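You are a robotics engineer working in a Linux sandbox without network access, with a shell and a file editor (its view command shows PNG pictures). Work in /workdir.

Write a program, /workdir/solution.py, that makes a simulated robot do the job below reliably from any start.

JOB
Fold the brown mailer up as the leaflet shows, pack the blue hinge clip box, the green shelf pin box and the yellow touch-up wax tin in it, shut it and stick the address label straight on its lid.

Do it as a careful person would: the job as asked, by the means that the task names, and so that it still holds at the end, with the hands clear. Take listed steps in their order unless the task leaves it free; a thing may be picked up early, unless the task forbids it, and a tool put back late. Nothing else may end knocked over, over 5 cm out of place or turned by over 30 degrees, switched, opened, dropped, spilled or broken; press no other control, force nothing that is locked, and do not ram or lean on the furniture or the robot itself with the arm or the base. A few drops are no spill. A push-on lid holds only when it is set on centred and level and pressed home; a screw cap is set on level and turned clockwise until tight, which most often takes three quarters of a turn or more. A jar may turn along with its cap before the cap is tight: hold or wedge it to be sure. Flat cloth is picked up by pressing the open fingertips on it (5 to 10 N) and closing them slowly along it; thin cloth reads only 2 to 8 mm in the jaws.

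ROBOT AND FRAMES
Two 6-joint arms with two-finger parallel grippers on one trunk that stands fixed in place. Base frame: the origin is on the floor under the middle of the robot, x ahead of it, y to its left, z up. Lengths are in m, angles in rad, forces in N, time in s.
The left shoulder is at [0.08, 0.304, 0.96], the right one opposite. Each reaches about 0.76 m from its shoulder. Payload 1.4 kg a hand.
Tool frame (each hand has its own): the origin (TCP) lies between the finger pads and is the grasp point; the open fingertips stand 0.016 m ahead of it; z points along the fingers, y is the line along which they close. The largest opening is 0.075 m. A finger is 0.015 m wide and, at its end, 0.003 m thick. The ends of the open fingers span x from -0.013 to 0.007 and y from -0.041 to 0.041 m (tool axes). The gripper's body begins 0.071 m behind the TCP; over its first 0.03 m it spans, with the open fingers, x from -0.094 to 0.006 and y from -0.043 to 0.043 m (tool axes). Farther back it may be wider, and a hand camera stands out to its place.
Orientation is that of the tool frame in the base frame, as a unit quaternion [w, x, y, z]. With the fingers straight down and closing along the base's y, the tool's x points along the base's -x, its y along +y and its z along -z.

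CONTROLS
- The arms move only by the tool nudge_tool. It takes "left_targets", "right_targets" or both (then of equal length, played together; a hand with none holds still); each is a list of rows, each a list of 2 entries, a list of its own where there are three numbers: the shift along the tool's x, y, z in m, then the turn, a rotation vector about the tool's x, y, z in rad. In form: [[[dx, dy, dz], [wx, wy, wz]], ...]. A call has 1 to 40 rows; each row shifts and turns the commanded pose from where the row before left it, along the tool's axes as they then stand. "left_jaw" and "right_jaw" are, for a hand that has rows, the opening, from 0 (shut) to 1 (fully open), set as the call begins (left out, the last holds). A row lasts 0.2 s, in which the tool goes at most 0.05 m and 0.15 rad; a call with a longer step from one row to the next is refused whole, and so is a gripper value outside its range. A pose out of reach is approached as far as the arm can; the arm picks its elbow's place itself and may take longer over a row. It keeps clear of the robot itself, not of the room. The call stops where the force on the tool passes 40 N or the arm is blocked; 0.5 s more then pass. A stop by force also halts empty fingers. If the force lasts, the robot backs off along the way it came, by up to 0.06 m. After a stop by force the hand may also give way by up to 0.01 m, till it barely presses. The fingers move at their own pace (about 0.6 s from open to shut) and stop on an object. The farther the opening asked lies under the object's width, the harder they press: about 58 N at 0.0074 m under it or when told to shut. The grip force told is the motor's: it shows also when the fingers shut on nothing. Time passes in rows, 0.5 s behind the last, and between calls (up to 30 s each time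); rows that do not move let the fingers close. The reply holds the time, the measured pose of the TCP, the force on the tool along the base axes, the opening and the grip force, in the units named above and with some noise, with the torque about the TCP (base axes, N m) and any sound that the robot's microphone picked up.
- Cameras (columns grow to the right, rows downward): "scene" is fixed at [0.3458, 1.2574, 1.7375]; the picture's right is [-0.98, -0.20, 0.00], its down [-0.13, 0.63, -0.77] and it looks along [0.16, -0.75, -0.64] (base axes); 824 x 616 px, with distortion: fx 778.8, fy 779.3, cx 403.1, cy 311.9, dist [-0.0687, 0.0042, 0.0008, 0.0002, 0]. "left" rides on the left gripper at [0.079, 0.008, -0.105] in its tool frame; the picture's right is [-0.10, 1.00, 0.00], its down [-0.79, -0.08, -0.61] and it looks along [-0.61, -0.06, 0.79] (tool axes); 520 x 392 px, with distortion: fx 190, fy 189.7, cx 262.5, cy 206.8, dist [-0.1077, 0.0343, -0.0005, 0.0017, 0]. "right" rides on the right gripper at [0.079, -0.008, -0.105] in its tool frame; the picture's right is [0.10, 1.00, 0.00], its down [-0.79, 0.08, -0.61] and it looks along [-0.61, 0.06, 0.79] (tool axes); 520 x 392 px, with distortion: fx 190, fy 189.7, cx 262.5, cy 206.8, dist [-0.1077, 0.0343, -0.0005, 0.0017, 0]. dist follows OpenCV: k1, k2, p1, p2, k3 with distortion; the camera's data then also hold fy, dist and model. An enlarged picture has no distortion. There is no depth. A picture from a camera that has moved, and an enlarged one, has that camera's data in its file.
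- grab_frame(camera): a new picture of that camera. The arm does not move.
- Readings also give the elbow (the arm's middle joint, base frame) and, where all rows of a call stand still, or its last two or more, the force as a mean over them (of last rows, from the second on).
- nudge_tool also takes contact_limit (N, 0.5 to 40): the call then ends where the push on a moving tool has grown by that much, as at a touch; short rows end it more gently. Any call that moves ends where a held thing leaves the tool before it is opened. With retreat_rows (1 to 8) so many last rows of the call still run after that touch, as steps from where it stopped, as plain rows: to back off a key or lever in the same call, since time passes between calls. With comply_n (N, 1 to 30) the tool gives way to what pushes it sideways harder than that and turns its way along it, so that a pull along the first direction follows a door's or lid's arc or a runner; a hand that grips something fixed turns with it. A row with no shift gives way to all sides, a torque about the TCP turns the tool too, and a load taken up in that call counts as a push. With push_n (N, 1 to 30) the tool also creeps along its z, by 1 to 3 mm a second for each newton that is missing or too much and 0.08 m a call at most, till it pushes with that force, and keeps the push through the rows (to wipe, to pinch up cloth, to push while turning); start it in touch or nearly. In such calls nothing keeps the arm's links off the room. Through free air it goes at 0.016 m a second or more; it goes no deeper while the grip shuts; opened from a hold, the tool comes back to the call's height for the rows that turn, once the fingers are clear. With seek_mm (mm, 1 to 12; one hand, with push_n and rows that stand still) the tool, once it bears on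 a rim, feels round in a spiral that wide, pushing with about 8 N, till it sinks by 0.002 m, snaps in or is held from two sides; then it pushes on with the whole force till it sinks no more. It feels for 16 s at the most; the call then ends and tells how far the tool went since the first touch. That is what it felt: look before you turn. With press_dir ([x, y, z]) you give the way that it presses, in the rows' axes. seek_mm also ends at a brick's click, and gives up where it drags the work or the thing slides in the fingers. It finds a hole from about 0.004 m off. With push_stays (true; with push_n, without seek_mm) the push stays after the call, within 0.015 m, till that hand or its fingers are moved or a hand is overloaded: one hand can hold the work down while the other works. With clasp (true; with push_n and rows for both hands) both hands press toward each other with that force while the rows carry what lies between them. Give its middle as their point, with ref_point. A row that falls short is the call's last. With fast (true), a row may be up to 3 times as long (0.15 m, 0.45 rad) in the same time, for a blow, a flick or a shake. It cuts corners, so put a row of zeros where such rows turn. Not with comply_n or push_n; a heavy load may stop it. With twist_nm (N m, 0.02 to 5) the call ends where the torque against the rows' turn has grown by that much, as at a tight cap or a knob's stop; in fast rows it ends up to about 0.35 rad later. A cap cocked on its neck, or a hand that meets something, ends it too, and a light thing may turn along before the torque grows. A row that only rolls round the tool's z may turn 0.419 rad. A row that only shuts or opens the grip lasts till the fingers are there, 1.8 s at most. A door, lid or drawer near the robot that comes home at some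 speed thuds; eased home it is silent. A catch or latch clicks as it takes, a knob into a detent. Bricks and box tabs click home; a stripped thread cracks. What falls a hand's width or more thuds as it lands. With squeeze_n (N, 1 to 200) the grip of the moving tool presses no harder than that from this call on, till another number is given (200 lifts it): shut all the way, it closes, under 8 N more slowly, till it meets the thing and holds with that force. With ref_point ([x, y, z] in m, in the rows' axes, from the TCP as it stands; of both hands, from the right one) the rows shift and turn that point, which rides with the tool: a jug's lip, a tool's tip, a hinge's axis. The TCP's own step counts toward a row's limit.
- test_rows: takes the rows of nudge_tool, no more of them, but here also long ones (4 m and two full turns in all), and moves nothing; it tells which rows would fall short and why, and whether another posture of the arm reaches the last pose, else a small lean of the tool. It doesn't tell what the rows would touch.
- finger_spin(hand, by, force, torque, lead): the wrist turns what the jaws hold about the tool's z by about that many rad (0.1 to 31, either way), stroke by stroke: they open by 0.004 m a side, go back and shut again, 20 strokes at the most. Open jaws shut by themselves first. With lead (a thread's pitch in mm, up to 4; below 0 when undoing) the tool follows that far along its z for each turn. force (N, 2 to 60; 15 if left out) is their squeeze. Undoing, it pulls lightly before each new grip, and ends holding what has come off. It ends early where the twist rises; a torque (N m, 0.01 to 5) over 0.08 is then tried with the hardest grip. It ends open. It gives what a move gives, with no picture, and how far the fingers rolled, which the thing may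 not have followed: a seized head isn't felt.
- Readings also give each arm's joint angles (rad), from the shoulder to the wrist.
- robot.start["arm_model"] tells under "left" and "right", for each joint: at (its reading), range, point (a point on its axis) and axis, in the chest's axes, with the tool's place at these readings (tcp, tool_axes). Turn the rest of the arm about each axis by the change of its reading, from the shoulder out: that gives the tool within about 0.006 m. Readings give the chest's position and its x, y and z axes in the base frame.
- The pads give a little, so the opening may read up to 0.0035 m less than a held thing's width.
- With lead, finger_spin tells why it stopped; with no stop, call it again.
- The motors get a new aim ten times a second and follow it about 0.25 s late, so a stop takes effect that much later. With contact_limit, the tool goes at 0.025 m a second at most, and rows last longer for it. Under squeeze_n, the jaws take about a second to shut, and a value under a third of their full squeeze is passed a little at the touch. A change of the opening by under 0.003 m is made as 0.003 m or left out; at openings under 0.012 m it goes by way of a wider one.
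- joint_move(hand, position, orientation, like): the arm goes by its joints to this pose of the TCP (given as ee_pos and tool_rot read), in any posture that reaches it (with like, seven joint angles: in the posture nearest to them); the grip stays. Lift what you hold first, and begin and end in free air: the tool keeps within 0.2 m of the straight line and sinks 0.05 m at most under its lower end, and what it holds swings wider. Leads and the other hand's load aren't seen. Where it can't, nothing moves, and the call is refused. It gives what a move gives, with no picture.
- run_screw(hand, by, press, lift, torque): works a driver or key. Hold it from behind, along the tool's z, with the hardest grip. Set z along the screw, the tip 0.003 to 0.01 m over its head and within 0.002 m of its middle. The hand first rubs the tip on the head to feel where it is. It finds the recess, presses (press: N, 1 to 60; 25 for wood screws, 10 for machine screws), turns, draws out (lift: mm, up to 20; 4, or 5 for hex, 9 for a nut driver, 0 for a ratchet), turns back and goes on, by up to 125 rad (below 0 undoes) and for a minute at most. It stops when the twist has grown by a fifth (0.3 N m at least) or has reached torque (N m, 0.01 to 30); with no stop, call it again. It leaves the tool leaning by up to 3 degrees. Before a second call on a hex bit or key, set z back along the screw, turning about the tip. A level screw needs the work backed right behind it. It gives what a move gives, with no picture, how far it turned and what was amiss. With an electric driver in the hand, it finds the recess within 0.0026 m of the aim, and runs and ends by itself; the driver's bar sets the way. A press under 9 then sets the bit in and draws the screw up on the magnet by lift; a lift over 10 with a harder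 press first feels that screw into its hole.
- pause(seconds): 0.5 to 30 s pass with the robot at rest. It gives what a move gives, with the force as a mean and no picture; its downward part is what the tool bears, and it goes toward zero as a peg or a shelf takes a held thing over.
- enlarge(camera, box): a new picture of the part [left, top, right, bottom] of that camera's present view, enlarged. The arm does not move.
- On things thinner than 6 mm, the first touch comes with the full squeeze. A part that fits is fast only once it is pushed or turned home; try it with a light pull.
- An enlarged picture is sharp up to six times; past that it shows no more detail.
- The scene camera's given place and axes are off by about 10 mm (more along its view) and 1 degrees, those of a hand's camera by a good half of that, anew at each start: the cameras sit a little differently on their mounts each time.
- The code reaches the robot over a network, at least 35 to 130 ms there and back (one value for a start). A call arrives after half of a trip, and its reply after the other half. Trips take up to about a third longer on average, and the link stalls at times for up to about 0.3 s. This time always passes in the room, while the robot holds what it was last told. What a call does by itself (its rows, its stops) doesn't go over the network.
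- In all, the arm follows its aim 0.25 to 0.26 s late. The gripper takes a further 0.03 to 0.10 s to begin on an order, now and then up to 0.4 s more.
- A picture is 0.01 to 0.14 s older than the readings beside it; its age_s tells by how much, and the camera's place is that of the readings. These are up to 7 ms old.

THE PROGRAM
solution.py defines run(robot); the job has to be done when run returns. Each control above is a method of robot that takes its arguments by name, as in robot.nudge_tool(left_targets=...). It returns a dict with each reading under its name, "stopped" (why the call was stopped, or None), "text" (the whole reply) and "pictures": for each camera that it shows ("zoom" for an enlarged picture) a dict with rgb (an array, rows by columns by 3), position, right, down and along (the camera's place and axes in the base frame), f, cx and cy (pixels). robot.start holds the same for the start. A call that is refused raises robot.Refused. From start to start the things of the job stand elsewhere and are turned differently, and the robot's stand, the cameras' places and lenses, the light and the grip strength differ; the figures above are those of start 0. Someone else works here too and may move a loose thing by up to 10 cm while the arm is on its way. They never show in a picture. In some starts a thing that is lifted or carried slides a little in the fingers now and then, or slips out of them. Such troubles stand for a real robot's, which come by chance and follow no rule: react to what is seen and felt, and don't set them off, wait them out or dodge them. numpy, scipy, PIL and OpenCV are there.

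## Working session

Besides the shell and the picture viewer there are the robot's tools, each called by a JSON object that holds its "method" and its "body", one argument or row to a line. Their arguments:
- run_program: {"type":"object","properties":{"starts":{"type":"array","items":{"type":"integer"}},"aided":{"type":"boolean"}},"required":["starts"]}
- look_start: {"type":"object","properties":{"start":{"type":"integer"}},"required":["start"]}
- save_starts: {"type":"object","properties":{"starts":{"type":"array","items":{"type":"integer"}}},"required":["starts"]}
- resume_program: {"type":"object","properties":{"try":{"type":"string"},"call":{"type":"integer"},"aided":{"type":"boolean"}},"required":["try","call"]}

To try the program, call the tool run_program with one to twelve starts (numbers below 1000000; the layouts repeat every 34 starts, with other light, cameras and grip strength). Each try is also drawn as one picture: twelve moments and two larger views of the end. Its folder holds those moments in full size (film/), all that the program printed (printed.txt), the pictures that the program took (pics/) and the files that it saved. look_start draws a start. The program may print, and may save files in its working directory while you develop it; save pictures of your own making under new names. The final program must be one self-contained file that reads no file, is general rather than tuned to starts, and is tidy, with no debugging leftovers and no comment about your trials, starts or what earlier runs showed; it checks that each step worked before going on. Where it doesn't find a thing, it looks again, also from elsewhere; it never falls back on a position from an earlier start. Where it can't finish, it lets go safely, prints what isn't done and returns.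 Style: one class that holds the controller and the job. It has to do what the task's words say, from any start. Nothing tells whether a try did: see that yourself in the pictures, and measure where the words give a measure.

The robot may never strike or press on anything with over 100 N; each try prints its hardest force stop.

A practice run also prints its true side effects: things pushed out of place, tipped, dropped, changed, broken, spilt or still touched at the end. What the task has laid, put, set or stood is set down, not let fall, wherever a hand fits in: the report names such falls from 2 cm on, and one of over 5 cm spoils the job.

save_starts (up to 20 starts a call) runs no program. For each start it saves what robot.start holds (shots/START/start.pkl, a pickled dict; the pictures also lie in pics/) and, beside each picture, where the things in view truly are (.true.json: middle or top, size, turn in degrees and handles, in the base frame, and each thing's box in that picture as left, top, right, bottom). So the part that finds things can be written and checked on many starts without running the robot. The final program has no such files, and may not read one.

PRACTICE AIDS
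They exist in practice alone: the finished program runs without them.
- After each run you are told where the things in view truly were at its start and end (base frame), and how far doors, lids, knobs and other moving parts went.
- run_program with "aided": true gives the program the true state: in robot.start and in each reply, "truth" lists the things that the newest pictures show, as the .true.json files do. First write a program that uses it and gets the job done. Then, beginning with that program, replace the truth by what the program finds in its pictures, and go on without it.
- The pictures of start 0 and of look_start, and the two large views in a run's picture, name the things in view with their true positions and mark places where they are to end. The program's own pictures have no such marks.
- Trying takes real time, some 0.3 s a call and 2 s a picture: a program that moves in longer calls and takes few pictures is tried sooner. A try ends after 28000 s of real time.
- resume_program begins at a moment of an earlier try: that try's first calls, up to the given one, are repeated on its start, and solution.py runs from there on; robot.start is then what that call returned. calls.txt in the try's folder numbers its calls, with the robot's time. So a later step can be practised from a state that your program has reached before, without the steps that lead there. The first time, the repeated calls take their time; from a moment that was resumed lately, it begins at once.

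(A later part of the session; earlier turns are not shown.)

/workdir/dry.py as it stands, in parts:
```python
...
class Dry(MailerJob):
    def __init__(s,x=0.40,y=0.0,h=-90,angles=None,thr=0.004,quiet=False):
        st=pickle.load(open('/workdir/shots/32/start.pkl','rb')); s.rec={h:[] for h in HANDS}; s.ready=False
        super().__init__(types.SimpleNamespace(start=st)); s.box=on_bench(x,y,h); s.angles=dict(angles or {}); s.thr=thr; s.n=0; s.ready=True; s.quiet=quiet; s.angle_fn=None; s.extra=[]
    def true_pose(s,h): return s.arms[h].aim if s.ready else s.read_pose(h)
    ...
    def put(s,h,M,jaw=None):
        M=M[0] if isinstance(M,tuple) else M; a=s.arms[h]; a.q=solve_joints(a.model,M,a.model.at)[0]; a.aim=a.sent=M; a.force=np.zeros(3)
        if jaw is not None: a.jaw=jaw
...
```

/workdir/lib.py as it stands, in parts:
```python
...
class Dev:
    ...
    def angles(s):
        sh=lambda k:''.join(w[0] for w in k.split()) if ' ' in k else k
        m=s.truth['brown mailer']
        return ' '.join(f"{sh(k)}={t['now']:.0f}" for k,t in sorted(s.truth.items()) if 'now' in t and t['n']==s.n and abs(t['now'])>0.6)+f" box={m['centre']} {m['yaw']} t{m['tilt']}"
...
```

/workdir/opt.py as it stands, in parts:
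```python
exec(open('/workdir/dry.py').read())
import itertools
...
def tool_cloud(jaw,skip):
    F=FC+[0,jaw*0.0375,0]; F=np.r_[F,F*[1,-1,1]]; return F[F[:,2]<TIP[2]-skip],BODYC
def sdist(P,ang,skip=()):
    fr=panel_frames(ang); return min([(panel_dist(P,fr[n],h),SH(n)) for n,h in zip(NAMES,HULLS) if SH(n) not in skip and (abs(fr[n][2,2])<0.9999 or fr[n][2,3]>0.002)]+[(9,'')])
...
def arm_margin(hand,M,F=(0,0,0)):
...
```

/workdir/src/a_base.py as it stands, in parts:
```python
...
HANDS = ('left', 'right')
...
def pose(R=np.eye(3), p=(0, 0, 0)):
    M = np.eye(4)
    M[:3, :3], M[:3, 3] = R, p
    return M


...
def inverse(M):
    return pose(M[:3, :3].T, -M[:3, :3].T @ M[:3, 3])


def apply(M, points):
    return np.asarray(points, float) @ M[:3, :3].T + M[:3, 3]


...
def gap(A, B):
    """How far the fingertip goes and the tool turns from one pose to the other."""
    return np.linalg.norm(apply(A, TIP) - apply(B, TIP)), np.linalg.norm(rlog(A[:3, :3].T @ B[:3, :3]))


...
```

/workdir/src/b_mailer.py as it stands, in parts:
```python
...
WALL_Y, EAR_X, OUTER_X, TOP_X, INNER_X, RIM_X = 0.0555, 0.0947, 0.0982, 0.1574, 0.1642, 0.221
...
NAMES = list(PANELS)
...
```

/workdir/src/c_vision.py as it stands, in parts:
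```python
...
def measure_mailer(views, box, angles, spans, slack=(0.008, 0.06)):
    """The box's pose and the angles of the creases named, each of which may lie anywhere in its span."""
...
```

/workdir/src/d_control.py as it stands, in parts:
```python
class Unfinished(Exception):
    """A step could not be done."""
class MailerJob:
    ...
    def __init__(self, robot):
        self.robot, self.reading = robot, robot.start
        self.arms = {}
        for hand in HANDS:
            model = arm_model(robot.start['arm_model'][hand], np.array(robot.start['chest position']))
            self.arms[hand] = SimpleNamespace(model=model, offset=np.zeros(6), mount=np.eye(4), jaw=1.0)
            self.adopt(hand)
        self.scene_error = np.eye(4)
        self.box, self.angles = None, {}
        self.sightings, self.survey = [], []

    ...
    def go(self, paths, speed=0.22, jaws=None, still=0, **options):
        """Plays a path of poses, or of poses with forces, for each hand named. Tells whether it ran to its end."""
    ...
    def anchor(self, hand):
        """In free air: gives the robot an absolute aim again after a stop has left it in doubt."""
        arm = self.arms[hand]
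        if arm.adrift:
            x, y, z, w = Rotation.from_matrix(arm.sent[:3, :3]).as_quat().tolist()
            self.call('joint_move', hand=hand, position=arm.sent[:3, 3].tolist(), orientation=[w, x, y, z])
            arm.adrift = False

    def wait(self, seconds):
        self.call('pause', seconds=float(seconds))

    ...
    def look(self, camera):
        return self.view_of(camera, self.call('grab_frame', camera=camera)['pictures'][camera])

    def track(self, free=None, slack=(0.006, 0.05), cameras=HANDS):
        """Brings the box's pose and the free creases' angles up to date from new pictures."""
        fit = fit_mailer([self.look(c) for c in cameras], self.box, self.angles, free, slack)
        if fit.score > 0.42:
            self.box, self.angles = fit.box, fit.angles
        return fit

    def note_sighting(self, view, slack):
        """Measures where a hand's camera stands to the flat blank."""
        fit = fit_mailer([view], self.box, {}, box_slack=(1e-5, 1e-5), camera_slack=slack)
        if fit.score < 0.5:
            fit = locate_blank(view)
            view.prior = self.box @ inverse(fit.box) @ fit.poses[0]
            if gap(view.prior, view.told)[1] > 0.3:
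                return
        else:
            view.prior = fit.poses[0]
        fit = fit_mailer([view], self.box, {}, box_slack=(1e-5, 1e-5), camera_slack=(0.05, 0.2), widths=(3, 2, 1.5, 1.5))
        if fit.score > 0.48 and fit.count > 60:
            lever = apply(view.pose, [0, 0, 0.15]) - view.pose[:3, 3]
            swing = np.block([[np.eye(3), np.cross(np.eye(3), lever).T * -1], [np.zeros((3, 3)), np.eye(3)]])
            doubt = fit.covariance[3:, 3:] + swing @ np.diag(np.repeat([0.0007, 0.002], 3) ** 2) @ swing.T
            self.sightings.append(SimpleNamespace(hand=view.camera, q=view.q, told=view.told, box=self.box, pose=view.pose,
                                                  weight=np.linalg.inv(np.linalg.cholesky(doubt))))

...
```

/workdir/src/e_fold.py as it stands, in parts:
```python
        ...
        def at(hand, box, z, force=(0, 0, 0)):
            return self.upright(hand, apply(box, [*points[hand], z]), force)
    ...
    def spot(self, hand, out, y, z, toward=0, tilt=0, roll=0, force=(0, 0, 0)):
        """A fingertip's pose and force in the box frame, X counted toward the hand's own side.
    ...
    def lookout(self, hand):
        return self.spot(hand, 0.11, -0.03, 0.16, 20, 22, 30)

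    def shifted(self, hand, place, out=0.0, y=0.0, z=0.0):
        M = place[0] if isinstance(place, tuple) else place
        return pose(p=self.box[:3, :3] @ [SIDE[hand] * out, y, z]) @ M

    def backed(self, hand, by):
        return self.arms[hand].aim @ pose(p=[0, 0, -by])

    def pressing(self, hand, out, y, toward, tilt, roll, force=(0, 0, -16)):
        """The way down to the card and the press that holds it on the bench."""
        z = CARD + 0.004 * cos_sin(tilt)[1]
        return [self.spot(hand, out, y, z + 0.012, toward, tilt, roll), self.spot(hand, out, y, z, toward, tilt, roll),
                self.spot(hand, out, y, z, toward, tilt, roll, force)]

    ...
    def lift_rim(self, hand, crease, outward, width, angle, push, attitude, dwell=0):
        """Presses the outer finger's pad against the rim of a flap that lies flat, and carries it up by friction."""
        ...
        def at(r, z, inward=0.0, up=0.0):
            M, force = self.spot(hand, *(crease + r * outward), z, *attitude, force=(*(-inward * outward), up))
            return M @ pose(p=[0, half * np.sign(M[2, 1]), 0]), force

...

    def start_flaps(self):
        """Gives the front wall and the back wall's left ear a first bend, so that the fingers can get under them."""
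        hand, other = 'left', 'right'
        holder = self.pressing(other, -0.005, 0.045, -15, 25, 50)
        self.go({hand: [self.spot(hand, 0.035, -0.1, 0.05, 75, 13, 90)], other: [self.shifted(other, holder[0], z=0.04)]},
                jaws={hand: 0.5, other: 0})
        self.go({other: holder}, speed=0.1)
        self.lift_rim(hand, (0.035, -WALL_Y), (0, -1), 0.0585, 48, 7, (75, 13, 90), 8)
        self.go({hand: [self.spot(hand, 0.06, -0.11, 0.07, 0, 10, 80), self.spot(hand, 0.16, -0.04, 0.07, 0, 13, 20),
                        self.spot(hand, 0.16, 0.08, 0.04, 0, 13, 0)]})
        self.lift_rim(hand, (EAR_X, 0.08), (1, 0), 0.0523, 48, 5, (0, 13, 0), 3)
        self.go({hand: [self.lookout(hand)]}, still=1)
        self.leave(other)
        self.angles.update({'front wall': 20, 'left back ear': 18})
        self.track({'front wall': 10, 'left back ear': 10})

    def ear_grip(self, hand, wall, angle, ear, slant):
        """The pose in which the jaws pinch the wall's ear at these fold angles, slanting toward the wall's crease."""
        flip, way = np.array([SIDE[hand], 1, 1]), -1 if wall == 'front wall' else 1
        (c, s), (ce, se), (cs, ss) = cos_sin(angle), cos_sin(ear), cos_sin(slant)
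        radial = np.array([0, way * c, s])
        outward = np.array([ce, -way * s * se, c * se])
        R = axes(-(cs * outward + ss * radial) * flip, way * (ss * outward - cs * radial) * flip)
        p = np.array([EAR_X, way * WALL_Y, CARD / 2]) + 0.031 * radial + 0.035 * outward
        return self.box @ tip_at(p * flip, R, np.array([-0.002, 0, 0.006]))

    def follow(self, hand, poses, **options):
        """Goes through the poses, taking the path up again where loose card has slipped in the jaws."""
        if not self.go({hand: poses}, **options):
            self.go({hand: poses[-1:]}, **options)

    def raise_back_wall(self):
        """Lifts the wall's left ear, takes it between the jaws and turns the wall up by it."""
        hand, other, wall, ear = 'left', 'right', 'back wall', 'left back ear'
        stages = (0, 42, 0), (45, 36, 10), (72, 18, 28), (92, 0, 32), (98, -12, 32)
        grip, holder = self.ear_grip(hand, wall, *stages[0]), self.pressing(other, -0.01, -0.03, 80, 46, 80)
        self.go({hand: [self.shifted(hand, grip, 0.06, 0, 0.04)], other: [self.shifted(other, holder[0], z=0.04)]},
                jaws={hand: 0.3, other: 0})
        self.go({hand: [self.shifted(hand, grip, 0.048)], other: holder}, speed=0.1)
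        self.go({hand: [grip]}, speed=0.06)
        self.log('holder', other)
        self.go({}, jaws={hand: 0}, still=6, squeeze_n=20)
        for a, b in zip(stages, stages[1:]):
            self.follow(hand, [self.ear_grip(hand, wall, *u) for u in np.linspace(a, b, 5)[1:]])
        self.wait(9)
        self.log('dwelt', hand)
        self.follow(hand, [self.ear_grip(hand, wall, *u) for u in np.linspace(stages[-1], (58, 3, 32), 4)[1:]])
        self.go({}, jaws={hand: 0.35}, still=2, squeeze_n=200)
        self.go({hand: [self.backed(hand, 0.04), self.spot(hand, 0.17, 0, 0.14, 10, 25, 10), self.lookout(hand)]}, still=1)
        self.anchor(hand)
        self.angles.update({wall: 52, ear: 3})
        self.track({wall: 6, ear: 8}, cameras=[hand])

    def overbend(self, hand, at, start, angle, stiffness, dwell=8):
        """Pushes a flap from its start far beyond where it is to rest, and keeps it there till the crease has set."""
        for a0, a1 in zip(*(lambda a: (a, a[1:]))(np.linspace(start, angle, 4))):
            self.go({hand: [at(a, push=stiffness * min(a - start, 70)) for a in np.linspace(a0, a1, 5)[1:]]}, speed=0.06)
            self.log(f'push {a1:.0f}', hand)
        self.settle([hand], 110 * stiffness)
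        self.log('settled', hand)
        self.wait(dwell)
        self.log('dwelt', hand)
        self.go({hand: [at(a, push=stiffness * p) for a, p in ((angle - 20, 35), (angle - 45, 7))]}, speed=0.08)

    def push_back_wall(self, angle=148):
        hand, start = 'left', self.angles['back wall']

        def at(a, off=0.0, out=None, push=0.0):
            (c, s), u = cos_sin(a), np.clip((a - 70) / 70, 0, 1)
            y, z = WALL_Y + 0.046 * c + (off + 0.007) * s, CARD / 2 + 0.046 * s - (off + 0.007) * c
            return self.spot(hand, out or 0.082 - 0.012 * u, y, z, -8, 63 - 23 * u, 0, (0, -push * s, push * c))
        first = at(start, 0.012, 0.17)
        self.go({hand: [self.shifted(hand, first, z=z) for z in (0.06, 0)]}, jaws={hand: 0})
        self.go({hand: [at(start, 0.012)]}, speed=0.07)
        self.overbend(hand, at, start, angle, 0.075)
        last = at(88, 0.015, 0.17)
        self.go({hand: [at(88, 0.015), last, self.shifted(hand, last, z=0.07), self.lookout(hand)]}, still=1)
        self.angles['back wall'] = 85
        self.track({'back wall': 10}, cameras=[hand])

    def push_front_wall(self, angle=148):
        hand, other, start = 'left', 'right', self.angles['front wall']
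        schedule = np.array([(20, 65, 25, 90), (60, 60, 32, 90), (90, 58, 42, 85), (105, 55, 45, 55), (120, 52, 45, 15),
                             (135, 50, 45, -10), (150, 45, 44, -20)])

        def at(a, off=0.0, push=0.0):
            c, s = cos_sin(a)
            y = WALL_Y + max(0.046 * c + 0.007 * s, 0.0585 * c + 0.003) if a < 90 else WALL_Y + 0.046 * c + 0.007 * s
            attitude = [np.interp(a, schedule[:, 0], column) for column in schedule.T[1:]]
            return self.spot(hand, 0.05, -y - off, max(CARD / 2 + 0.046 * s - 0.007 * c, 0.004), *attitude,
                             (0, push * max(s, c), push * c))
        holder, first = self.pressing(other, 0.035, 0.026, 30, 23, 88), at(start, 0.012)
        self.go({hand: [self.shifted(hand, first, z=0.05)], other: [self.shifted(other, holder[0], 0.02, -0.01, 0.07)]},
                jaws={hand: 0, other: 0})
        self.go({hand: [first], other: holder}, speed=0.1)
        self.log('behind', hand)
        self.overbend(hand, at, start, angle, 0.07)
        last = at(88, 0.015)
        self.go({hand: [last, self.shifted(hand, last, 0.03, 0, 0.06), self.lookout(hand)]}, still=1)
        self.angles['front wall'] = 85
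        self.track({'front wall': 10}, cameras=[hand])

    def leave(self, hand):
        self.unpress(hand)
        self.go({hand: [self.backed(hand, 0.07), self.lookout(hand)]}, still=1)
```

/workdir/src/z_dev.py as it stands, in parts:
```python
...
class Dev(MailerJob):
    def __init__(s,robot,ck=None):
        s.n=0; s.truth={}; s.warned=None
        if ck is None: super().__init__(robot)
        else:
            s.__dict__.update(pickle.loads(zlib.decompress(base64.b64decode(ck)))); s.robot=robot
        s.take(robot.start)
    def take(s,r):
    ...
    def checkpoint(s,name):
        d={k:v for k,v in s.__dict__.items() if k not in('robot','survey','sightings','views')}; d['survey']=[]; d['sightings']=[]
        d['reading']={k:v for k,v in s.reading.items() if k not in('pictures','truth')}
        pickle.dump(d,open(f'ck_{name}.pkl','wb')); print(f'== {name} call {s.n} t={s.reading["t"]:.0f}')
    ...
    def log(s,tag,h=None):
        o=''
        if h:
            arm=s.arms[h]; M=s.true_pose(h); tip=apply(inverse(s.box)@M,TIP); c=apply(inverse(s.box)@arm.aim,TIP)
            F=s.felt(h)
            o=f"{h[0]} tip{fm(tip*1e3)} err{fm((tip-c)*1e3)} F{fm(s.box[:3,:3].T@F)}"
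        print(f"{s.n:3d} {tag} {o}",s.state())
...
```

```bash
cd /workdir && python3 - <<'E'
s=open('src/d_control.py').read()
a=s.index("    def track("); b=s.index("    def note_sighting")
s=s[:a]+'''    def track(self, spans=None, cameras=HANDS):
        """Brings the box's pose and the angles of the creases named up to date from new pictures."""
        fit = measure_mailer([self.look(c) for c in cameras], self.box, self.angles, spans or {})
        if fit.score > 0.42:
            self.box, self.angles = fit.box, fit.angles
        return fit

'''+s[b:]
open('src/d_control.py','w').write(s)
s=open('src/e_fold.py').read()
a=s.index("    def start_flaps"); b=s.index("    def ear_grip")
s=s[:a]+'''    def hold_down(self, hand, out, y, attitude):
        path = self.pressing(hand, out, y, *attitude)
        self.go({hand: [self.shifted(hand, path[0], z=0.04)]}, jaws={hand: 0})
        self.go({hand: path}, speed=0.1)

    def lift_ear(self, wall):
        """Gives the wall's left ear a first bend, so that a finger can get under it."""
        hand, y = 'left', 0.08 if wall == 'back wall' else -0.08
        self.go({hand: [self.spot(hand, 0.16, y, 0.05, 0, 13, 0)]}, jaws={hand: 0.5})
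        self.lift_rim(hand, (EAR_X, y), (1, 0), 0.0523, 48, 5, (0, 13, 0), 3)
        self.go({hand: [self.spot(hand, 0.17, y, 0.07, 0, 13, 0)]})

'''+s[b:]
a=s.index("    def raise_back_wall"); b=s.index("    def overbend")
s=s[:a]+'''    def raise_wall(self, wall, stages, rest):
        """Takes the wall's left ear between the jaws and turns the wall up by it."""
        hand, ear = 'left', f'left {wall.split()[0]} ear'
        grip = self.ear_grip(hand, wall, *stages[0])
        self.go({hand: [self.shifted(hand, grip, 0.06, 0, 0.04)]}, jaws={hand: 0.3})
        self.go({hand: [self.shifted(hand, grip, 0.048)]}, speed=0.1)
        self.go({hand: [grip]}, speed=0.06)
        self.go({}, jaws={hand: 0}, still=6, squeeze_n=20)
        for a, b in zip(stages, stages[1:]):
            self.follow(hand, [self.ear_grip(hand, wall, *u) for u in np.linspace(a, b, 5)[1:]])
        self.wait(9)
        self.log('dwelt', hand)
        self.follow(hand, [self.ear_grip(hand, wall, *u) for u in np.linspace(stages[-1], rest, 4)[1:]])
        self.go({}, jaws={hand: 0.35}, still=2, squeeze_n=200)
        self.go({hand: [self.backed(hand, 0.04), self.spot(hand, 0.18, -0.03, 0.14, 10, 25, 10), self.lookout(hand)]}, still=1)
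        self.anchor(hand)
        self.angles.update({wall: rest[0] - 5, ear: rest[1]})
        self.track({wall: (0, 90), ear: (-10, 50)}, cameras=[hand])

'''+s[b:]
s=s.replace("{'back wall': 10}","{'back wall': (0, 110)}").replace("{'front wall': 10}","{'front wall': (0, 110)}")
open('src/e_fold.py','w').write(s)
E
cat > t1.py <<'E'
exec(open('/workdir/opt.py').read())
D=Dry(0.4,0,-90)
for st in ((0,42,0),(0,42,10),(30,40,10),(30,40,20),(50,35,20),(50,35,30),(60,30,30),(60,20,40),(70,25,35),(70,15,40),(80,15,40),(90,0,45),(40,20,35),(35,15,40),(35,25,25)):
    M=inverse(D.box)@D.ear_grip('left','front wall',*st); f,b=tool_cloud(0.04,0.02); P=apply(M,np.r_[f,b])
    print(st,'bench',round(P[:,2].min()*1e3),'arm',arm_margin('left',M),'card',sdist(apply(M,b),{'front wall':st[0],'left front ear':st[1]}))
E
python3 t1.py
```

```text
(0, 42, 0) bench 27 arm (np.float64(0.0015605284328733078), 'Bcam') card (np.float64(0.047371520835769634), 'lfe')
(0, 42, 10) bench 26 arm (np.float64(-0.010954060432903732), 'Bcam') card (np.float64(0.04691224782943301), 'lfe')
(30, 40, 10) bench 15 arm (np.float64(0.041589717400713544), 'Bcam') card (np.float64(0.04691224782943301), 'lfe')
(30, 40, 20) bench 30 arm (np.float64(0.02996424158242862), 'Bcam') card (np.float64(0.04408424052998092), 'lfe')
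(50, 35, 20) bench 2 arm (np.float64(0.05420849432647058), 'q4') card (np.float64(0.04408424052998098), 'lfe')
(50, 35, 30) bench 18 arm (np.float64(0.05709930657789215), 'Bcam') card (np.float64(0.0401192201528329), 'lfe')
(60, 30, 30) bench 3 arm (np.float64(0.05778221556972279), 'q4') card (np.float64(0.04011922015283293), 'lfe')
(60, 20, 40) bench 8 arm (np.float64(0.048763495746073804), 'q2') card (np.float64(0.04174893046266321), 'lfe')
(70, 25, 35) bench 0 arm (np.float64(0.05880831225413684), 'q4') card (np.float64(0.03993264680019969), 'lfe')
(70, 15, 40) bench 0 arm (np.float64(0.05493781024479103), 'q2') card (np.float64(0.04174893046266321), 'lfe')
(80, 15, 40) bench -1 arm (np.float64(0.05963766967052495), 'q4') card (np.float64(0.04174893046266318), 'lfe')
(90, 0, 45) bench 6 arm (np.float64(0.03382929788950633), 'q5') card (np.float64(0.04126003381003032), 'lfe')
(40, 20, 35) bench 4 arm (np.float64(0.01715507787699727), 'Bcam') card (np.float64(0.039932646800199686), 'lfe')
(35, 15, 40) bench 0 arm (np.float64(0.0008784612840198636), 'Bcam') card (np.float64(0.041748930462663175), 'lfe')
(35, 25, 25) bench 3 arm (np.float64(0.01811875681335279), 'Bcam') card (np.float64(0.04252536210348853), 'lfe')
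```

```bash
cd /workdir && cat > t1.py <<'E'
exec(open('/workdir/opt.py').read())
D=Dry(0.4,0,-90)
for st in ((0,42,-8),(0,42,-15),(15,42,3),(35,38,20),(48,32,32),(60,24,42),(75,14,47),(90,2,50),(90,0,55),(70,5,55),(58,5,55),(58,5,60),(55,15,48)):
    M=inverse(D.box)@D.ear_grip('left','front wall',*st); f,b=tool_cloud(0.04,0.02); P=apply(M,np.r_[f,b])
    m=arm_margin('left',M)
    print(st,'bench',round(P[:,2].min()*1e3),'arm',round(m[0]*1e3),m[1],'card',[ (round(x[0]*1e3),x[1]) for x in (sdist(apply(M,f),{'front wall':st[0],'left front ear':st[1],'back wall':84},('lfe','fw')),sdist(apply(M,b),{'front wall':st[0],'left front ear':st[1],'back wall':84}))])
E
python3 t1.py
```

```text
(0, 42, -8) bench 25 arm 13 Bcam card [(49, 'lbe'), (40, 'lfe')]
(0, 42, -15) bench 21 arm 25 Bcam card [(42, 'lbe'), (35, 'lfe')]
(15, 42, 3) bench 25 arm 24 Bcam card [(43, 'lbe'), (41, 'lw')]
(35, 38, 20) bench 21 arm 38 Bcam card [(39, 'lbe'), (44, 'lfe')]
(48, 32, 32) bench 18 arm 48 Bcam card [(54, 'lbe'), (39, 'lfe')]
(60, 24, 42) bench 16 arm 51 q2 card [(71, 'lbe'), (41, 'lfe')]
(75, 14, 47) bench 11 arm 52 q2 card [(83, 'lbe'), (42, 'lfe')]
(90, 2, 50) bench 14 arm 35 q5 card [(88, 'lbe'), (44, 'lfe')]
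(90, 0, 55) bench 23 arm 28 q5 card [(91, 'lbe'), (45, 'lfe')]
(70, 5, 55) bench 17 arm 28 q2 card [(105, 'lbe'), (45, 'lfe')]
(58, 5, 55) bench 13 arm 13 q2 card [(114, 'lbe'), (45, 'lfe')]
(58, 5, 60) bench 20 arm 9 q2 card [(116, 'lbe'), (47, 'lfe')]
(55, 15, 48) bench 15 arm 27 q2 card [(96, 'lbe'), (43, 'lfe')]
```

```bash
cd /workdir && python3 - <<'E'
s=open('src/e_fold.py').read()
s=s.replace("""        holder, first = self.pressing(other, 0.035, 0.026, 30, 23, 88), at(start, 0.012)
        self.go({hand: [self.shifted(hand, first, z=0.05)], other: [self.shifted(other, holder[0], 0.02, -0.01, 0.07)]},
                jaws={hand: 0, other: 0})
        self.go({hand: [first], other: holder}, speed=0.1)
""","""        first = at(start, 0.012)
        self.go({hand: [self.shifted(hand, first, z=0.05)]}, jaws={hand: 0})
        self.go({hand: [first]}, speed=0.1)
""").replace("hand, other, start = 'left', 'right', self.angles['front wall']","hand, start = 'left', self.angles['front wall']")
open('src/e_fold.py','w').write(s)
E
cat > e2.py <<'E'
def run(robot):
    d=make(robot); d.look('left')
    d.hold_down('right',-0.005,0,(-15,25,50)); d.lift_ear('front wall'); d.lift_ear('back wall')
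    d.go({'left':[d.lookout('left')]},still=1); d.leave('right'); d.track({'left front ear':(0,50),'left back ear':(0,50)}); d.checkpoint('flaps')
    d.hold_down('right',-0.01,-0.03,(80,46,80))
    d.raise_wall('back wall',((0, 42, 0), (45, 36, 10), (72, 18, 28), (92, 0, 32), (98, -12, 32)),(58,3,32)); d.push_back_wall(); d.leave('right'); d.track({'back wall':(0,110),'left front ear':(0,50)}); d.checkpoint('back')
    d.hold_down('right',0.035,0.026,(30,23,88))
    d.raise_wall('front wall',((0,42,-10), (35,38,20), (60,24,42), (90,2,53)),(58,5,57))
    d.push_front_wall(); d.leave('right'); d.track({'front wall':(0,110),'back wall':(0,110)}); d.checkpoint('front')
E
cat > t1.py <<'E'
exec(open('/workdir/dry.py').read())
Dry.look=lambda s,h:None; Dry.checkpoint=lambda s,n:print('==',n)
for b in((0.4,0,-90),(0.4,0.13,-77)):
  D=Dry(*b,thr=0.002,quiet=True); print(b)
  for h in HANDS: D.put(h,D.lookout(h),0)
  make=lambda r:D
  exec(open('e2.py').read()); run(None)
E
python3 t1.py; ./mk e2.py 30 slid
```

```text
(0.4, 0, -90)
== flaps
28 rows5 l[-120 56 28] lcam-bench:0
29 rows4 l[-122 55 26] lcam-bench:-5
30 rows4 l[-121 58 27] lcam-bench:-1
31 rows6 l[-122 67 23] lcam-bench:-9
32 rows3 l[-122 67 23] lcam-bench:-7
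35 rows7 l[-82 98 27] lfin-lw:-1 lpal-lw:-1
36 rows5 l[-79 67 47] ltip-bw:-1 ltip-lid:-1 ltip-lbe:-0 ltip-lw:-1 lfin-bw:-1 lfin-lid:1 lfin-lbe:-1 lfin-lw:-1 lpal-lw:-1
37 rows4 l[-74 41 46] lfin-lw:-1 lpal-lw:-1
38 rows4 l[-70 20 32] lfin-lid:0 lfin-lw:-1 lpal-lw:-1
39 rows4 l[-76 52 48] lfin-lid:0 lfin-lw:-1 lpal-lw:-1
40 rows14 l[-110 -30 160] ltip-bw:-1 ltip-lid:-1 ltip-lbe:-1 ltip-lw:-1 lfin-bw:-0 lfin-lid:-1 lfin-lbe:1 lfin-lw:-1 lpal-lw:-1
== back
58 rows5 l[-50 -67 47] ltip-fw:-1 lfin-fw:-0
== front
(0.4, 0.13, -77)
== flaps
22 rows7 r[-10 -30 6] rBODYw3:-3 rBODYw4:2
28 rows5 l[-120 56 28] lcam-bench:0
29 rows4 l[-122 55 26] lcam-bench:-5
30 rows4 l[-121 58 27] lcam-bench:-1
31 rows6 l[-122 67 23] lcam-bench:-9
32 rows3 l[-122 67 23] lcam-bench:-7
34 rows10 l[-170 98 27] llim3:1
35 rows7 l[-82 98 27] lfin-lw:-1 lpal-lw:-1
36 rows5 l[-79 67 47] ltip-bw:-1 ltip-lid:-1 ltip-lbe:-0 ltip-lw:-1 lfin-bw:-1 lfin-lid:1 lfin-lbe:-1 lfin-lw:-1 lpal-lw:-1
37 rows4 l[-74 41 46] lfin-lw:-1 lpal-lw:-1
38 rows4 l[-70 20 32] lfin-lid:0 lfin-lw:-1 lpal-lw:-1
39 rows4 l[-76 52 48] lfin-lid:0 lfin-lw:-1 lpal-lw:-1
40 rows14 l[-110 -30 160] ltip-bw:-1 ltip-lid:-1 ltip-lbe:-1 ltip-lw:-1 lfin-bw:-0 lfin-lid:-1 lfin-lbe:1 lfin-lw:-1 lpal-lw:-1
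== back
47 rows3 l[-162 -89 18] lBODYcam:1
58 rows5 l[-50 -67 47] ltip-fw:-1 lfin-fw:-0
== front
resume 030_start32 call 33
```

```bash
cd /workdir && sed -i 's/(72, 18, 28), (92, 0, 32), (98, -12, 32)),(58,3,32))/(72, 18, 30), (92, 0, 35), (98, -12, 38)),(58,3,38))/' e2.py && python3 t1.py | grep -E "cam|IK|lim"; ./mk e2.py 30 slid
```

```text
29 rows4 l[-122 55 26] lcam-bench:2
33 rows15 l[-110 -30 160] lIK:-4 llim3:1
29 rows4 l[-122 55 26] lcam-bench:2
34 rows10 l[-170 98 27] llim3:1
47 rows3 l[-162 -89 18] lBODYcam:1
resume 030_start32 call 33
```

{"method": "resume_program", "body": {
  "try": "030_start32",
  "call": 33,
  "aided": true
}}

```text
start 32: the program ran to its end; ended at 217 s after 86 calls; force stops 0; side effects: none; picture: runs/046_start32/film.png
truly, at the start (base frame, m): brown mailer middle [0.418, -0.009, 0.741], turned -96.0 degrees; blue hinge clip box middle [0.505, 0.387, 0.749], turned 174.0 degrees; brown mailer inside top [0.422, -0.01, 0.743], turned -96.0 degrees; green shelf pin box middle [0.487, 0.286, 0.748], turned 15.0 degrees; yellow touch-up wax tin middle [0.572, 0.26, 0.748], turned -102.0 degrees; address label middle [0.525, -0.321, 0.815], turned -111.0 degrees; brown mailer left front ear middle [0.347, 0.118, 0.741], turned to -0.0 degrees (shut 90.0, open 0.0); brown mailer left inner wall middle [0.438, 0.183, 0.741], turned to 0.0 degrees (shut 90.0, open 0.0); brown mailer left wall top middle [0.434, 0.151, 0.741], turned to 0.0 degrees (shut 90.0, open 0.0); brown mailer right inner wall middle [0.399, -0.202, 0.741], turned to 0.0 degrees (shut 90.0, open 0.0); brown mailer left outer wall middle [0.431, 0.118, 0.741], turned to -0.0 degrees (shut 90.0, open 0.0); label feeder middle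 [0.565, -0.336, 0.777], turned -111.0 degrees; brown mailer right wall top middle [0.403, -0.17, 0.741], turned to 0.0 degrees (shut 90.0, open 0.0); brown mailer right front ear middle [0.323, -0.12, 0.741], turned to -0.0 degrees (shut 90.0, open 0.0); brown mailer front wall middle [0.334, -0.001, 0.741], turned to 0.0 degrees (shut 90.0, open 0.0); brown mailer left back ear middle [0.513, 0.101, 0.741], turned to 0.0 degrees (shut 90.0, open 0.0)
truly, at the end (base frame, m): brown mailer middle [0.427, 0.008, 0.741], turned -104.0 degrees; blue hinge clip box middle [0.505, 0.387, 0.749], turned 174.0 degrees; brown mailer inside top [0.431, 0.007, 0.743], turned -104.0 degrees; green shelf pin box middle [0.494, 0.265, 0.762], turned 24.0 degrees; yellow touch-up wax tin middle [0.566, 0.182, 0.748], turned -103.0 degrees; address label middle [0.525, -0.321, 0.815], turned -111.0 degrees; brown mailer left front ear middle [0.392, 0.14, 0.768], turned to 10.9 degrees (shut 90.0, open 0.0); brown mailer right front ear middle [0.329, -0.09, 0.765], turned to 0.0 degrees (shut 90.0, open 0.0); brown mailer front wall middle [0.358, 0.026, 0.766], turned to 56.9 degrees (shut 90.0, open 0.0); brown mailer right outer wall middle [0.395, -0.116, 0.742], turned to 0.1 degrees (shut 90.0, open 0.0); brown mailer right wall top middle [0.387, -0.148, 0.742], turned to 0.4 degrees (shut 90.0, open 0.0); brown mailer left outer wall middle [0.459, 0.132, 0.742], turned to 0.0 degrees (shut 90.0, open 0.0); brown mailer right inner wall middle [0.379, -0.179, 0.742], turned to -0.0 degrees (shut 90.0, open 0.0); brown mailer left wall top middle [0.468, 0.163, 0.742], turned to 0.4 degrees (shut 90.0, open 0.0); brown mailer left inner wall middle [0.476, 0.195, 0.742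], turned to -0.0 degrees (shut 90.0, open 0.0); brown mailer right back ear middle [0.479, -0.129, 0.742], turned to 0.1 degrees (shut 90.0, open 0.0)
truly, parts that move: brown mailer left front ear turns from 90 (shut) to 0 (open) degrees: -0 at the start, -0 to 41.4 on the way, 10.9 at the end; brown mailer left inner wall turns from 90 (shut) to 0 (open) degrees: 0 at the start, 0 to 0 on the way, -0 at the end; brown mailer left wall top turns from 90 (shut) to 0 (open) degrees: 0 at the start, 0 to 0.5 on the way, 0.4 at the end; brown mailer right inner wall turns from 90 (shut) to 0 (open) degrees: 0 at the start, 0 to 0 on the way, -0 at the end; brown mailer left outer wall turns from 90 (shut) to 0 (open) degrees: -0 at the start, -0.1 to -0 on the way, 0 at the end; brown mailer right wall top turns from 90 (shut) to 0 (open) degrees: 0 at the start, 0 to 0.4 on the way, 0.4 at the end; brown mailer right front ear turns from 90 (shut) to 0 (open) degrees: -0 at the start, -0 to -0 on the way, 0 at the end; brown mailer front wall turns from 90 (shut) to 0 (open) degrees: 0 at the start, 0 to 102 on the way, 56.9 at the end
 40 rim [48.2 -0.8] l tip[-125 -80 4] err[4 0 1] F[5 0 -1]  dbox[-3 1 1]
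 41 lifted [36.3 33.1] l tip[-113 -80 37] err[-4 0 -2] F[3 -0 0] lfe=41 dbox[-3 1 1]
 42 left l tip[-135 -81 43] err[-0 -1 -1] F[-0 -0 1] lfe=17 dbox[-3 1 1]
 47 rim [47.3  0.4] l tip[-124 80 5] err[5 -0 1] F[5 -0 -2]  dbox[-2 1 1]
 48 lifted [16.9 30.4] l tip[-93 77 35] err[15 -3 -4] F[0 0 3] lbe=5 dbox[-2 1 1]
 49 left l tip[-132 80 43] err[2 -0 -1] F[-0 0 0] lbe=5 dbox[-2 1 1]
 56 track 0.63 n675 lfe:17 lbe:3 | lbe=5 lfe=17 dbox[-4 -1 1]
== flaps call 56 t=76
 67 dwelt l tip[-122 55 24] err[0 -3 -2] F[-0 -0 0] lbe=4 lfe=17 dbox[-4 -1 -0]
   IK 70 left [0.027 0.125] [0.07 1.39 0.52 1.54 0.64 -1.41]
 71 track 0.61 n296 bw:-1 lbe:-1 | lbe=4 lfe=17 dbox[-4 0 0]
 74 push 49 l tip[-76 81 43] err[6 -10 11] F[-1 -1 0] lbe=4 lfe=17 dbox[-4 0 0]
 75 push 98 l tip[-74 25 40] err[3 -31 -8] F[-0 -0 0] lbe=4 lfe=17 dbox[-4 0 0]
 76 push 148 l tip[-79 -6 11] err[-9 -26 -21] F[-0 -0 -0] lbe=4 lfe=17 dbox[-4 0 0]
 79 settled l tip[-68 22 34] err[2 2 2] F[-1 1 3] lbe=4 lfe=17 dbox[-4 0 0]
 80 dwelt l tip[-69 23 34] err[1 3 3] F[-1 1 3] lbe=4 lfe=17 dbox[-4 0 0]
 83 track 0.62 n281 bw:-1 | lbe=4 lfe=17 dbox[-4 0 0]
 88 track 0.62 n658 bw:-1 lfe:17 | lbe=4 lfe=17 dbox[-4 -1 0]
== back call 88 t=145
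 98 dwelt l tip[-125 -59 19] err[-2 -4 -6] F[-0 0 2] fw=88 lfe=4 dbox[-4 -1 1]
102 track 0.64 n302 fw:52 lfe:10 | fw=51 lfe=11 dbox[-5 0 1]
104 behind l tip[-50 -108 32] err[-0 -1 -1] F[0 0 -0] fw=51 lfe=11 dbox[-5 0 1]
105 push 84 l tip[-50 -69 45] err[0 -2 -2] F[1 5 -3] fw=76 lfe=11 dbox[-5 1 1]
106 push 116 l tip[-51 -45 42] err[-1 -3 -4] F[-1 3 0] fw=102 lfe=11 dbox[-7 6 -2]
107 push 148 l tip[-61 -37 14] err[-11 -16 -18] F[-1 2 0] fw=101 lfe=11 dbox[-9 16 -8]
110 settled l tip[-49 -23 28] err[1 -3 -3] F[1 5 -0] fw=98 lfe=11 dbox[-10 26 -13]
111 dwelt l tip[-49 -22 29] err[1 -2 -3] F[1 5 -0] fw=98 lfe=11 dbox[-10 26 -13]
114 track 0.59 n279 fw:71 | fw=57 lfe=11 dbox[-4 10 2]
119 track 0.63 n637 fw:57 bw:-1 | fw=57 lfe=11 dbox[-4 -2 1]
== front call 119 t=217
```

View /workdir/runs/046_start32/film.png

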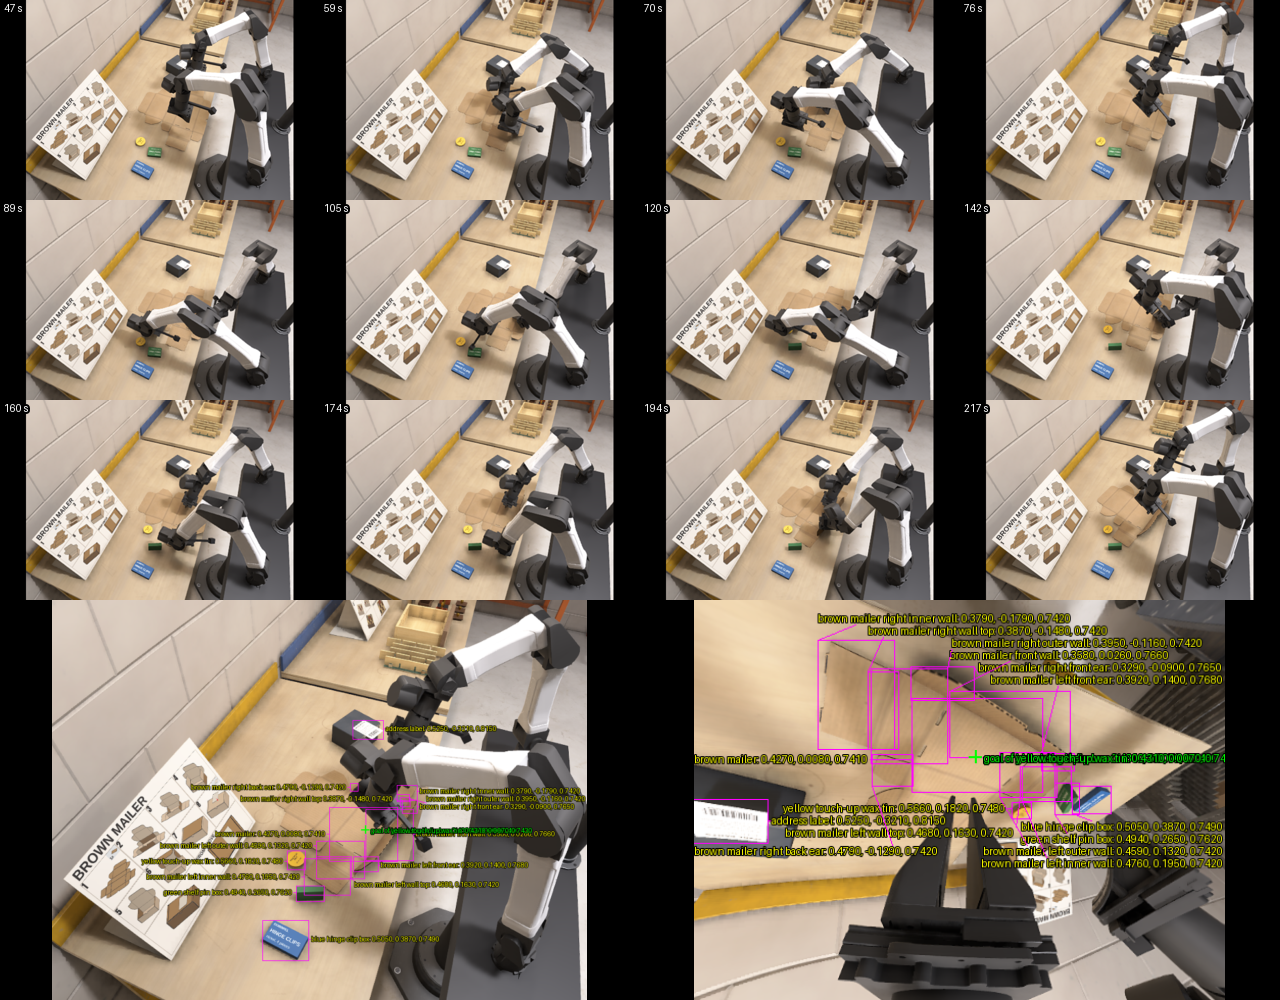

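```bash
cd /workdir
python3 - <<'E'
s=open('src/e_fold.py').read()
a=s.index("    def hold_down"); b=s.index("    def ear_grip")
s=s[:a]+'''    def hold_down(self, hand, out, y, attitude):
        path = self.pressing(hand, out, y, *attitude)
        if self.arms[hand].force.any():
            if gap(self.arms[hand].aim, path[-1][0])[0] < 0.012 and gap(self.arms[hand].aim, path[-1][0])[1] < 0.15:
                return
            self.leave(hand)
        self.go({hand: [self.shifted(hand, path[0], z=0.06)]}, jaws={hand: 0})
        self.go({hand: path}, speed=0.1)

    def fold_wall(self, wall):
        """Stands the front or the back wall up: by its left ear at first, then by pushing it far over."""
        ear = f'left {wall.split()[0]} ear'
        for _ in range(9):
            angle = self.angles[wall]
            if angle > 80:
                return
            if angle < 25 and self.angles[ear] < 11:
                self.lift_ear(wall)
            else:
                self.hold_down('right', *WALL_HOLDS[wall])
                if angle < 40 or self.angles[ear] > 6:
                    self.raise_wall(wall, ear)
                else:
                    (self.push_back_wall if wall == 'back wall' else self.push_front_wall)()
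            self.go({'left': [self.lookout('left')]}, still=1)
            self.anchor('left')
            self.track({wall: (0, 110), ear: (-10, 50)}, cameras=['left'])
        raise Unfinished(f'the {wall} does not stand')

    def lift_ear(self, wall):
        """Gives the wall's left ear a first bend, so that a finger can get under it."""
        hand, way = 'left', 1 if wall == 'back wall' else -1
        self.hold_down('right', -0.005, 0.02 * way, (-15, 25, 50) if way > 0 else (20, 25, 70))
        self.go({hand: [self.spot(hand, 0.16, 0.08 * way, 0.05, 0, 13, 0)]}, jaws={hand: 0.5})
        self.lift_rim(hand, (EAR_X, 0.08 * way), (1, 0), 0.0523, 48, 5, (0, 13, 0), 3)
        self.go({hand: [self.spot(hand, 0.17, 0.08 * way, 0.07, 0, 13, 0)]})

'''+s[b:]
a=s.index("    def raise_wall"); b=s.index("    def overbend")
s=s[:a]+'''    def raise_wall(self, wall, ear):
        """Takes the ear between the jaws, turns the wall up by it and bends the ear back into the wall's plane."""
        hand, angle, (*stages, rest) = 'left', self.angles[wall], WALL_STAGES[wall]
        if angle > 25:
            stages = [(angle, self.angles[ear] + 5, rest[2])] + [s for s in stages if s[0] > 80]
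        grip = self.ear_grip(hand, wall, *stages[0])
        before = grip @ pose(p=[0, 0, -0.04]) if angle > 25 else self.shifted(hand, grip, 0.048)
        self.go({hand: [self.shifted(hand, before, 0.012, 0, 0.04)]}, jaws={hand: 0.3})
        self.go({hand: [before]}, speed=0.1)
        self.go({hand: [grip]}, speed=0.06)
        self.go({}, jaws={hand: 0}, still=6, squeeze_n=20)
        for a, b in zip(stages, stages[1:]):
            self.follow(hand, [self.ear_grip(hand, wall, *u) for u in np.linspace(a, b, 5)[1:]])
        self.wait(9)
        self.log('dwelt', hand)
        self.follow(hand, [self.ear_grip(hand, wall, *u) for u in np.linspace(stages[-1], rest, 4)[1:]])
        self.go({}, jaws={hand: 0.35}, still=2, squeeze_n=200)
        self.go({hand: [self.backed(hand, 0.04), self.spot(hand, 0.18, -0.03, 0.14, 10, 25, 10)]})
        self.angles.update({wall: 52, ear: 0})

'''+s[b:]
s=s.replace(""", self.lookout(hand)]}, still=1)
        self.angles['back wall'] = 85
        self.track({'back wall': (0, 110)}, cameras=[hand])""","""]})
        self.angles['back wall'] = 85""").replace(""", self.lookout(hand)]}, still=1)
        self.angles['front wall'] = 85
        self.track({'front wall': (0, 110)}, cameras=[hand])""","""]})
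        self.angles['front wall'] = 85""")
open('src/e_fold.py','w').write(s)
s=open('src/d_control.py').read()
s=s.replace("self.box, self.angles = None, {}","self.box, self.angles = None, dict.fromkeys(NAMES[1:], 0.0)")
s='''# Where the right hand holds the base down while a wall is folded: out, y and the fingers' attitude.
WALL_HOLDS = {'back wall': (-0.01, -0.03, (80, 46, 80)), 'front wall': (0.035, 0.026, (30, 23, 88))}
# The wall's angle, the ear's angle and the fingers' slant while a wall is turned up; last, where it is let go.
WALL_STAGES = {'back wall': ((0, 42, 0), (45, 36, 10), (72, 18, 30), (92, 0, 35), (98, -15, 38), (58, 0, 36)),
               'front wall': ((0, 42, -10), (35, 38, 20), (60, 24, 42), (88, 2, 53), (92, -18, 62), (62, 0, 58))}


'''+s
open('src/d_control.py','w').write(s)
s=open('src/z_dev.py').read()
s=s.replace("s.robot=robot\n","s.robot=robot; s.angles={**dict.fromkeys(NAMES[1:],0.0),**s.angles}\n")
open('src/z_dev.py','w').write(s)
s=open('dry.py').read()
s=s.replace("s.angles=dict(angles or {})","s.angles.update(angles or {})")
open('dry.py','w').write(s)
E
cat > e2.py <<'E'
def run(robot):
    d=make(robot); d.look('left')
    d.fold_wall('back wall'); d.leave('right'); d.checkpoint('back')
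    d.fold_wall('front wall'); d.leave('right'); d.track({'front wall':(0,110),'back wall':(0,110)}); d.checkpoint('front')
E
cat > t1.py <<'E'
exec(open('/workdir/dry.py').read())
for b in((0.4,0,-90),(0.4,0.13,-77)):
  D=Dry(*b,thr=0.002,quiet=True); print(b)
  for h in HANDS: D.put(h,D.lookout(h),0)
  for w in ('back wall','front wall'):
    print(w); e=f'left {w.split()[0]} ear'
    D.lift_ear(w); D.go({'left':[D.lookout('left')]}); D.hold_down('right',*WALL_HOLDS[w]); D.raise_wall(w,e); D.go({'left':[D.lookout('left')]}); print('again'); D.angles[e]=10; D.raise_wall(w,e); D.angles[w]=84; D.go({'left':[D.lookout('left')]}); D.leave('right')
E
python3 t1.py; ./mk e2.py 30 slid
```

```text
(0.4, 0, -90)
back wall
14 rows10 r[-10 -30 78] CMD:-4
22 rows4 l[-122 55 26] lcam-bench:2
24 rows6 l[-122 68 22] lcam-bench:-3
25 rows3 l[-122 68 22] lcam-bench:-3
26 rows12 l[-180 -30 140] lIK:-40 llim3:1
again
30 rows4 l[-121 65 25] lfin-lw:-1 lpal-lw:-1
31 rows7 l[-121 65 25] ltip-lbe:-1 lfin-lbe:-1 lfin-lw:-1 lpal-lw:-1
32 rows8 l[-122 55 26] ltip-lbe:-1 lfin-lbe:-1 lfin-lw:-1 lpal-lw:-1
33 rows4 l[-121 59 26] ltip-lbe:-1 lfin-lbe:-0
34 rows6 l[-122 68 22] ltip-lbe:-1 lfin-lbe:-1 lfin-lw:-1 lpal-lw:-1 lcam-bench:-3
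35 rows3 l[-122 68 22] lfin-lw:-1 lpal-lw:-0 lcam-bench:-3
36 rows12 l[-180 -30 140] lIK:-40 llim3:1
front wall
63 rows4 l[-123 -64 24] llim5:1 lIK:-12
64 rows6 l[-124 -66 22] lIK:-6 llim5:1
again
71 rows7 l[-123 -64 24] ltip-lfe:-1 lfin-lfe:-1
72 rows8 l[-123 -55 25] ltip-lfe:-1 lfin-lfe:-1
73 rows4 l[-123 -64 24] ltip-lfe:-1 lfin-lfe:-1 llim5:1 lIK:-12
74 rows6 l[-124 -66 22] ltip-lfe:-1 lfin-lfe:-1 lIK:-6 llim5:1
(0.4, 0.13, -77)
back wall
14 rows11 r[-10 -30 78] CMD:-4
15 rows8 r[-10 -30 6] rBODYw3:-3 rBODYw4:2
22 rows4 l[-122 55 26] lcam-bench:2
24 rows6 l[-122 68 22] lcam-bench:-3
25 rows3 l[-122 68 22] lcam-bench:-3
26 rows11 l[-180 -30 140] lIK:-6 llim3:1
again
30 rows4 l[-121 65 25] lfin-lw:-1 lpal-lw:-1
31 rows7 l[-121 65 25] ltip-lbe:-1 lfin-lbe:-1 lfin-lw:-1 lpal-lw:-1
32 rows8 l[-122 55 26] ltip-lbe:-1 lfin-lbe:-1 lfin-lw:-1 lpal-lw:-1
33 rows4 l[-121 59 26] ltip-lbe:-1 lfin-lbe:-0
34 rows6 l[-122 68 22] ltip-lbe:-1 lfin-lbe:-1 lfin-lw:-1 lpal-lw:-1 lcam-bench:-3
35 rows3 l[-122 68 22] lfin-lw:-1 lpal-lw:-0 lcam-bench:-3
36 rows11 l[-180 -30 140] lIK:-6 llim3:1
front wall
57 rows3 l[-162 -89 18] lBODYcam:1
again
71 rows7 l[-123 -64 24] ltip-lfe:-1 lfin-lfe:-1
72 rows8 l[-123 -55 25] ltip-lfe:-1 lfin-lfe:-1
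73 rows4 l[-123 -64 24] ltip-lfe:-1 lfin-lfe:-1
74 rows6 l[-124 -66 22] ltip-lfe:-1 lfin-lfe:-1
resume 030_start32 call 33
```

```bash
cd /workdir && cat > t4.py <<'E'
exec(open('/workdir/opt.py').read())
D=Dry(0.4,0,-90)
for w,L in (('front wall',[(a,-15,s) for a in (70,80,90) for s in (50,55,60,65)]+[(62,0,55),(68,0,54)]),('back wall',[(a,e,s) for a,e in ((98,-15),(90,-15),(68,2),(62,2)) for s in (33,36,40)])):
  for st in L:
    M=inverse(D.box)@D.ear_grip('left',w,*st); f,b=tool_cloud(0.04,0.02); P=apply(M,np.r_[f,b])
    m=arm_margin('left',M); m2=arm_margin('left',M@pose(p=[0,0,-0.04]))
    print(st,'bench',round(P[:,2].min()*1e3),'arm',round(m[0]*1e3),m[1],round(m2[0]*1e3),m2[1])
E
python3 t4.py
```

```text
(70, -15, 50) bench -7 arm -14 IK -2 Bpalm
(70, -15, 55) bench 1 arm -18 IK -3 Bpalm
(70, -15, 60) bench 10 arm -23 IK -13 IK
(70, -15, 65) bench 18 arm -30 IK -20 IK
(80, -15, 50) bench 4 arm -14 IK 5 Bpalm
(80, -15, 55) bench 12 arm -18 IK 5 Bpalm
(80, -15, 60) bench 21 arm -22 IK 1 q5
(80, -15, 65) bench 28 arm -28 IK -16 IK
(90, -15, 50) bench 14 arm -13 IK 9 q5
(90, -15, 55) bench 23 arm -16 IK 6 q5
(90, -15, 60) bench 30 arm -20 IK 3 q5
(90, -15, 65) bench 33 arm -25 IK -12 IK
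(62, 0, 55) bench 8 arm 12 q2 11 q2
(68, 0, 54) bench 10 arm 20 q2 20 q2
(98, -15, 33) bench 15 arm 1 q5 -35 IK
(98, -15, 36) bench 23 arm 6 q5 -22 IK
(98, -15, 40) bench 33 arm 12 q5 2 q5
(90, -15, 33) bench 12 arm 1 q5 -31 IK
(90, -15, 36) bench 19 arm 6 q5 -19 IK
(90, -15, 40) bench 29 arm 12 q5 3 q5
(68, 2, 33) bench 6 arm 44 q3 26 q3
(68, 2, 36) bench 13 arm 44 q3 27 q3
(68, 2, 40) bench 22 arm 43 q3 27 q3
(62, 2, 33) bench 4 arm 30 q3 13 q3
(62, 2, 36) bench 11 arm 29 q3 11 q3
(62, 2, 40) bench 19 arm 25 q3 8 q3
```

```bash
cd /workdir && sed -i "s/\[(a,-15,s) for a in (70,80,90) for s in (50,55,60,65)\]+\[(62,0,55),(68,0,54)\]/[(a,e,s) for a,e in ((90,-8),(95,-10),(100,-12),(105,-12),(110,-12)) for s in (40,45,50)]/; s/for a,e in ((98,-15),(90,-15),(68,2),(62,2))/for a,e in ()/" t4.py && python3 t4.py
```

```text
(90, -8, 40) bench -3 arm 17 q5 26 Bpalm
(90, -8, 45) bench 6 arm 16 q5 26 Bpalm
(90, -8, 50) bench 14 arm 14 q5 25 q5
(95, -10, 40) bench -3 arm 12 q5 25 Bpalm
(95, -10, 45) bench 5 arm 11 q5 24 q5
(95, -10, 50) bench 14 arm 10 q5 20 q5
(100, -12, 40) bench -3 arm 7 q5 22 q5
(100, -12, 45) bench 6 arm 7 q5 19 q5
(100, -12, 50) bench 15 arm 6 q5 16 q5
(105, -12, 40) bench -2 arm 7 q5 21 q5
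(105, -12, 45) bench 6 arm 7 q5 19 q5
(105, -12, 50) bench 15 arm 7 q5 16 q5
(110, -12, 40) bench -2 arm 7 q5 21 q5
(110, -12, 45) bench 6 arm 8 q5 19 q5
(110, -12, 50) bench 15 arm 7 q5 16 q5
```

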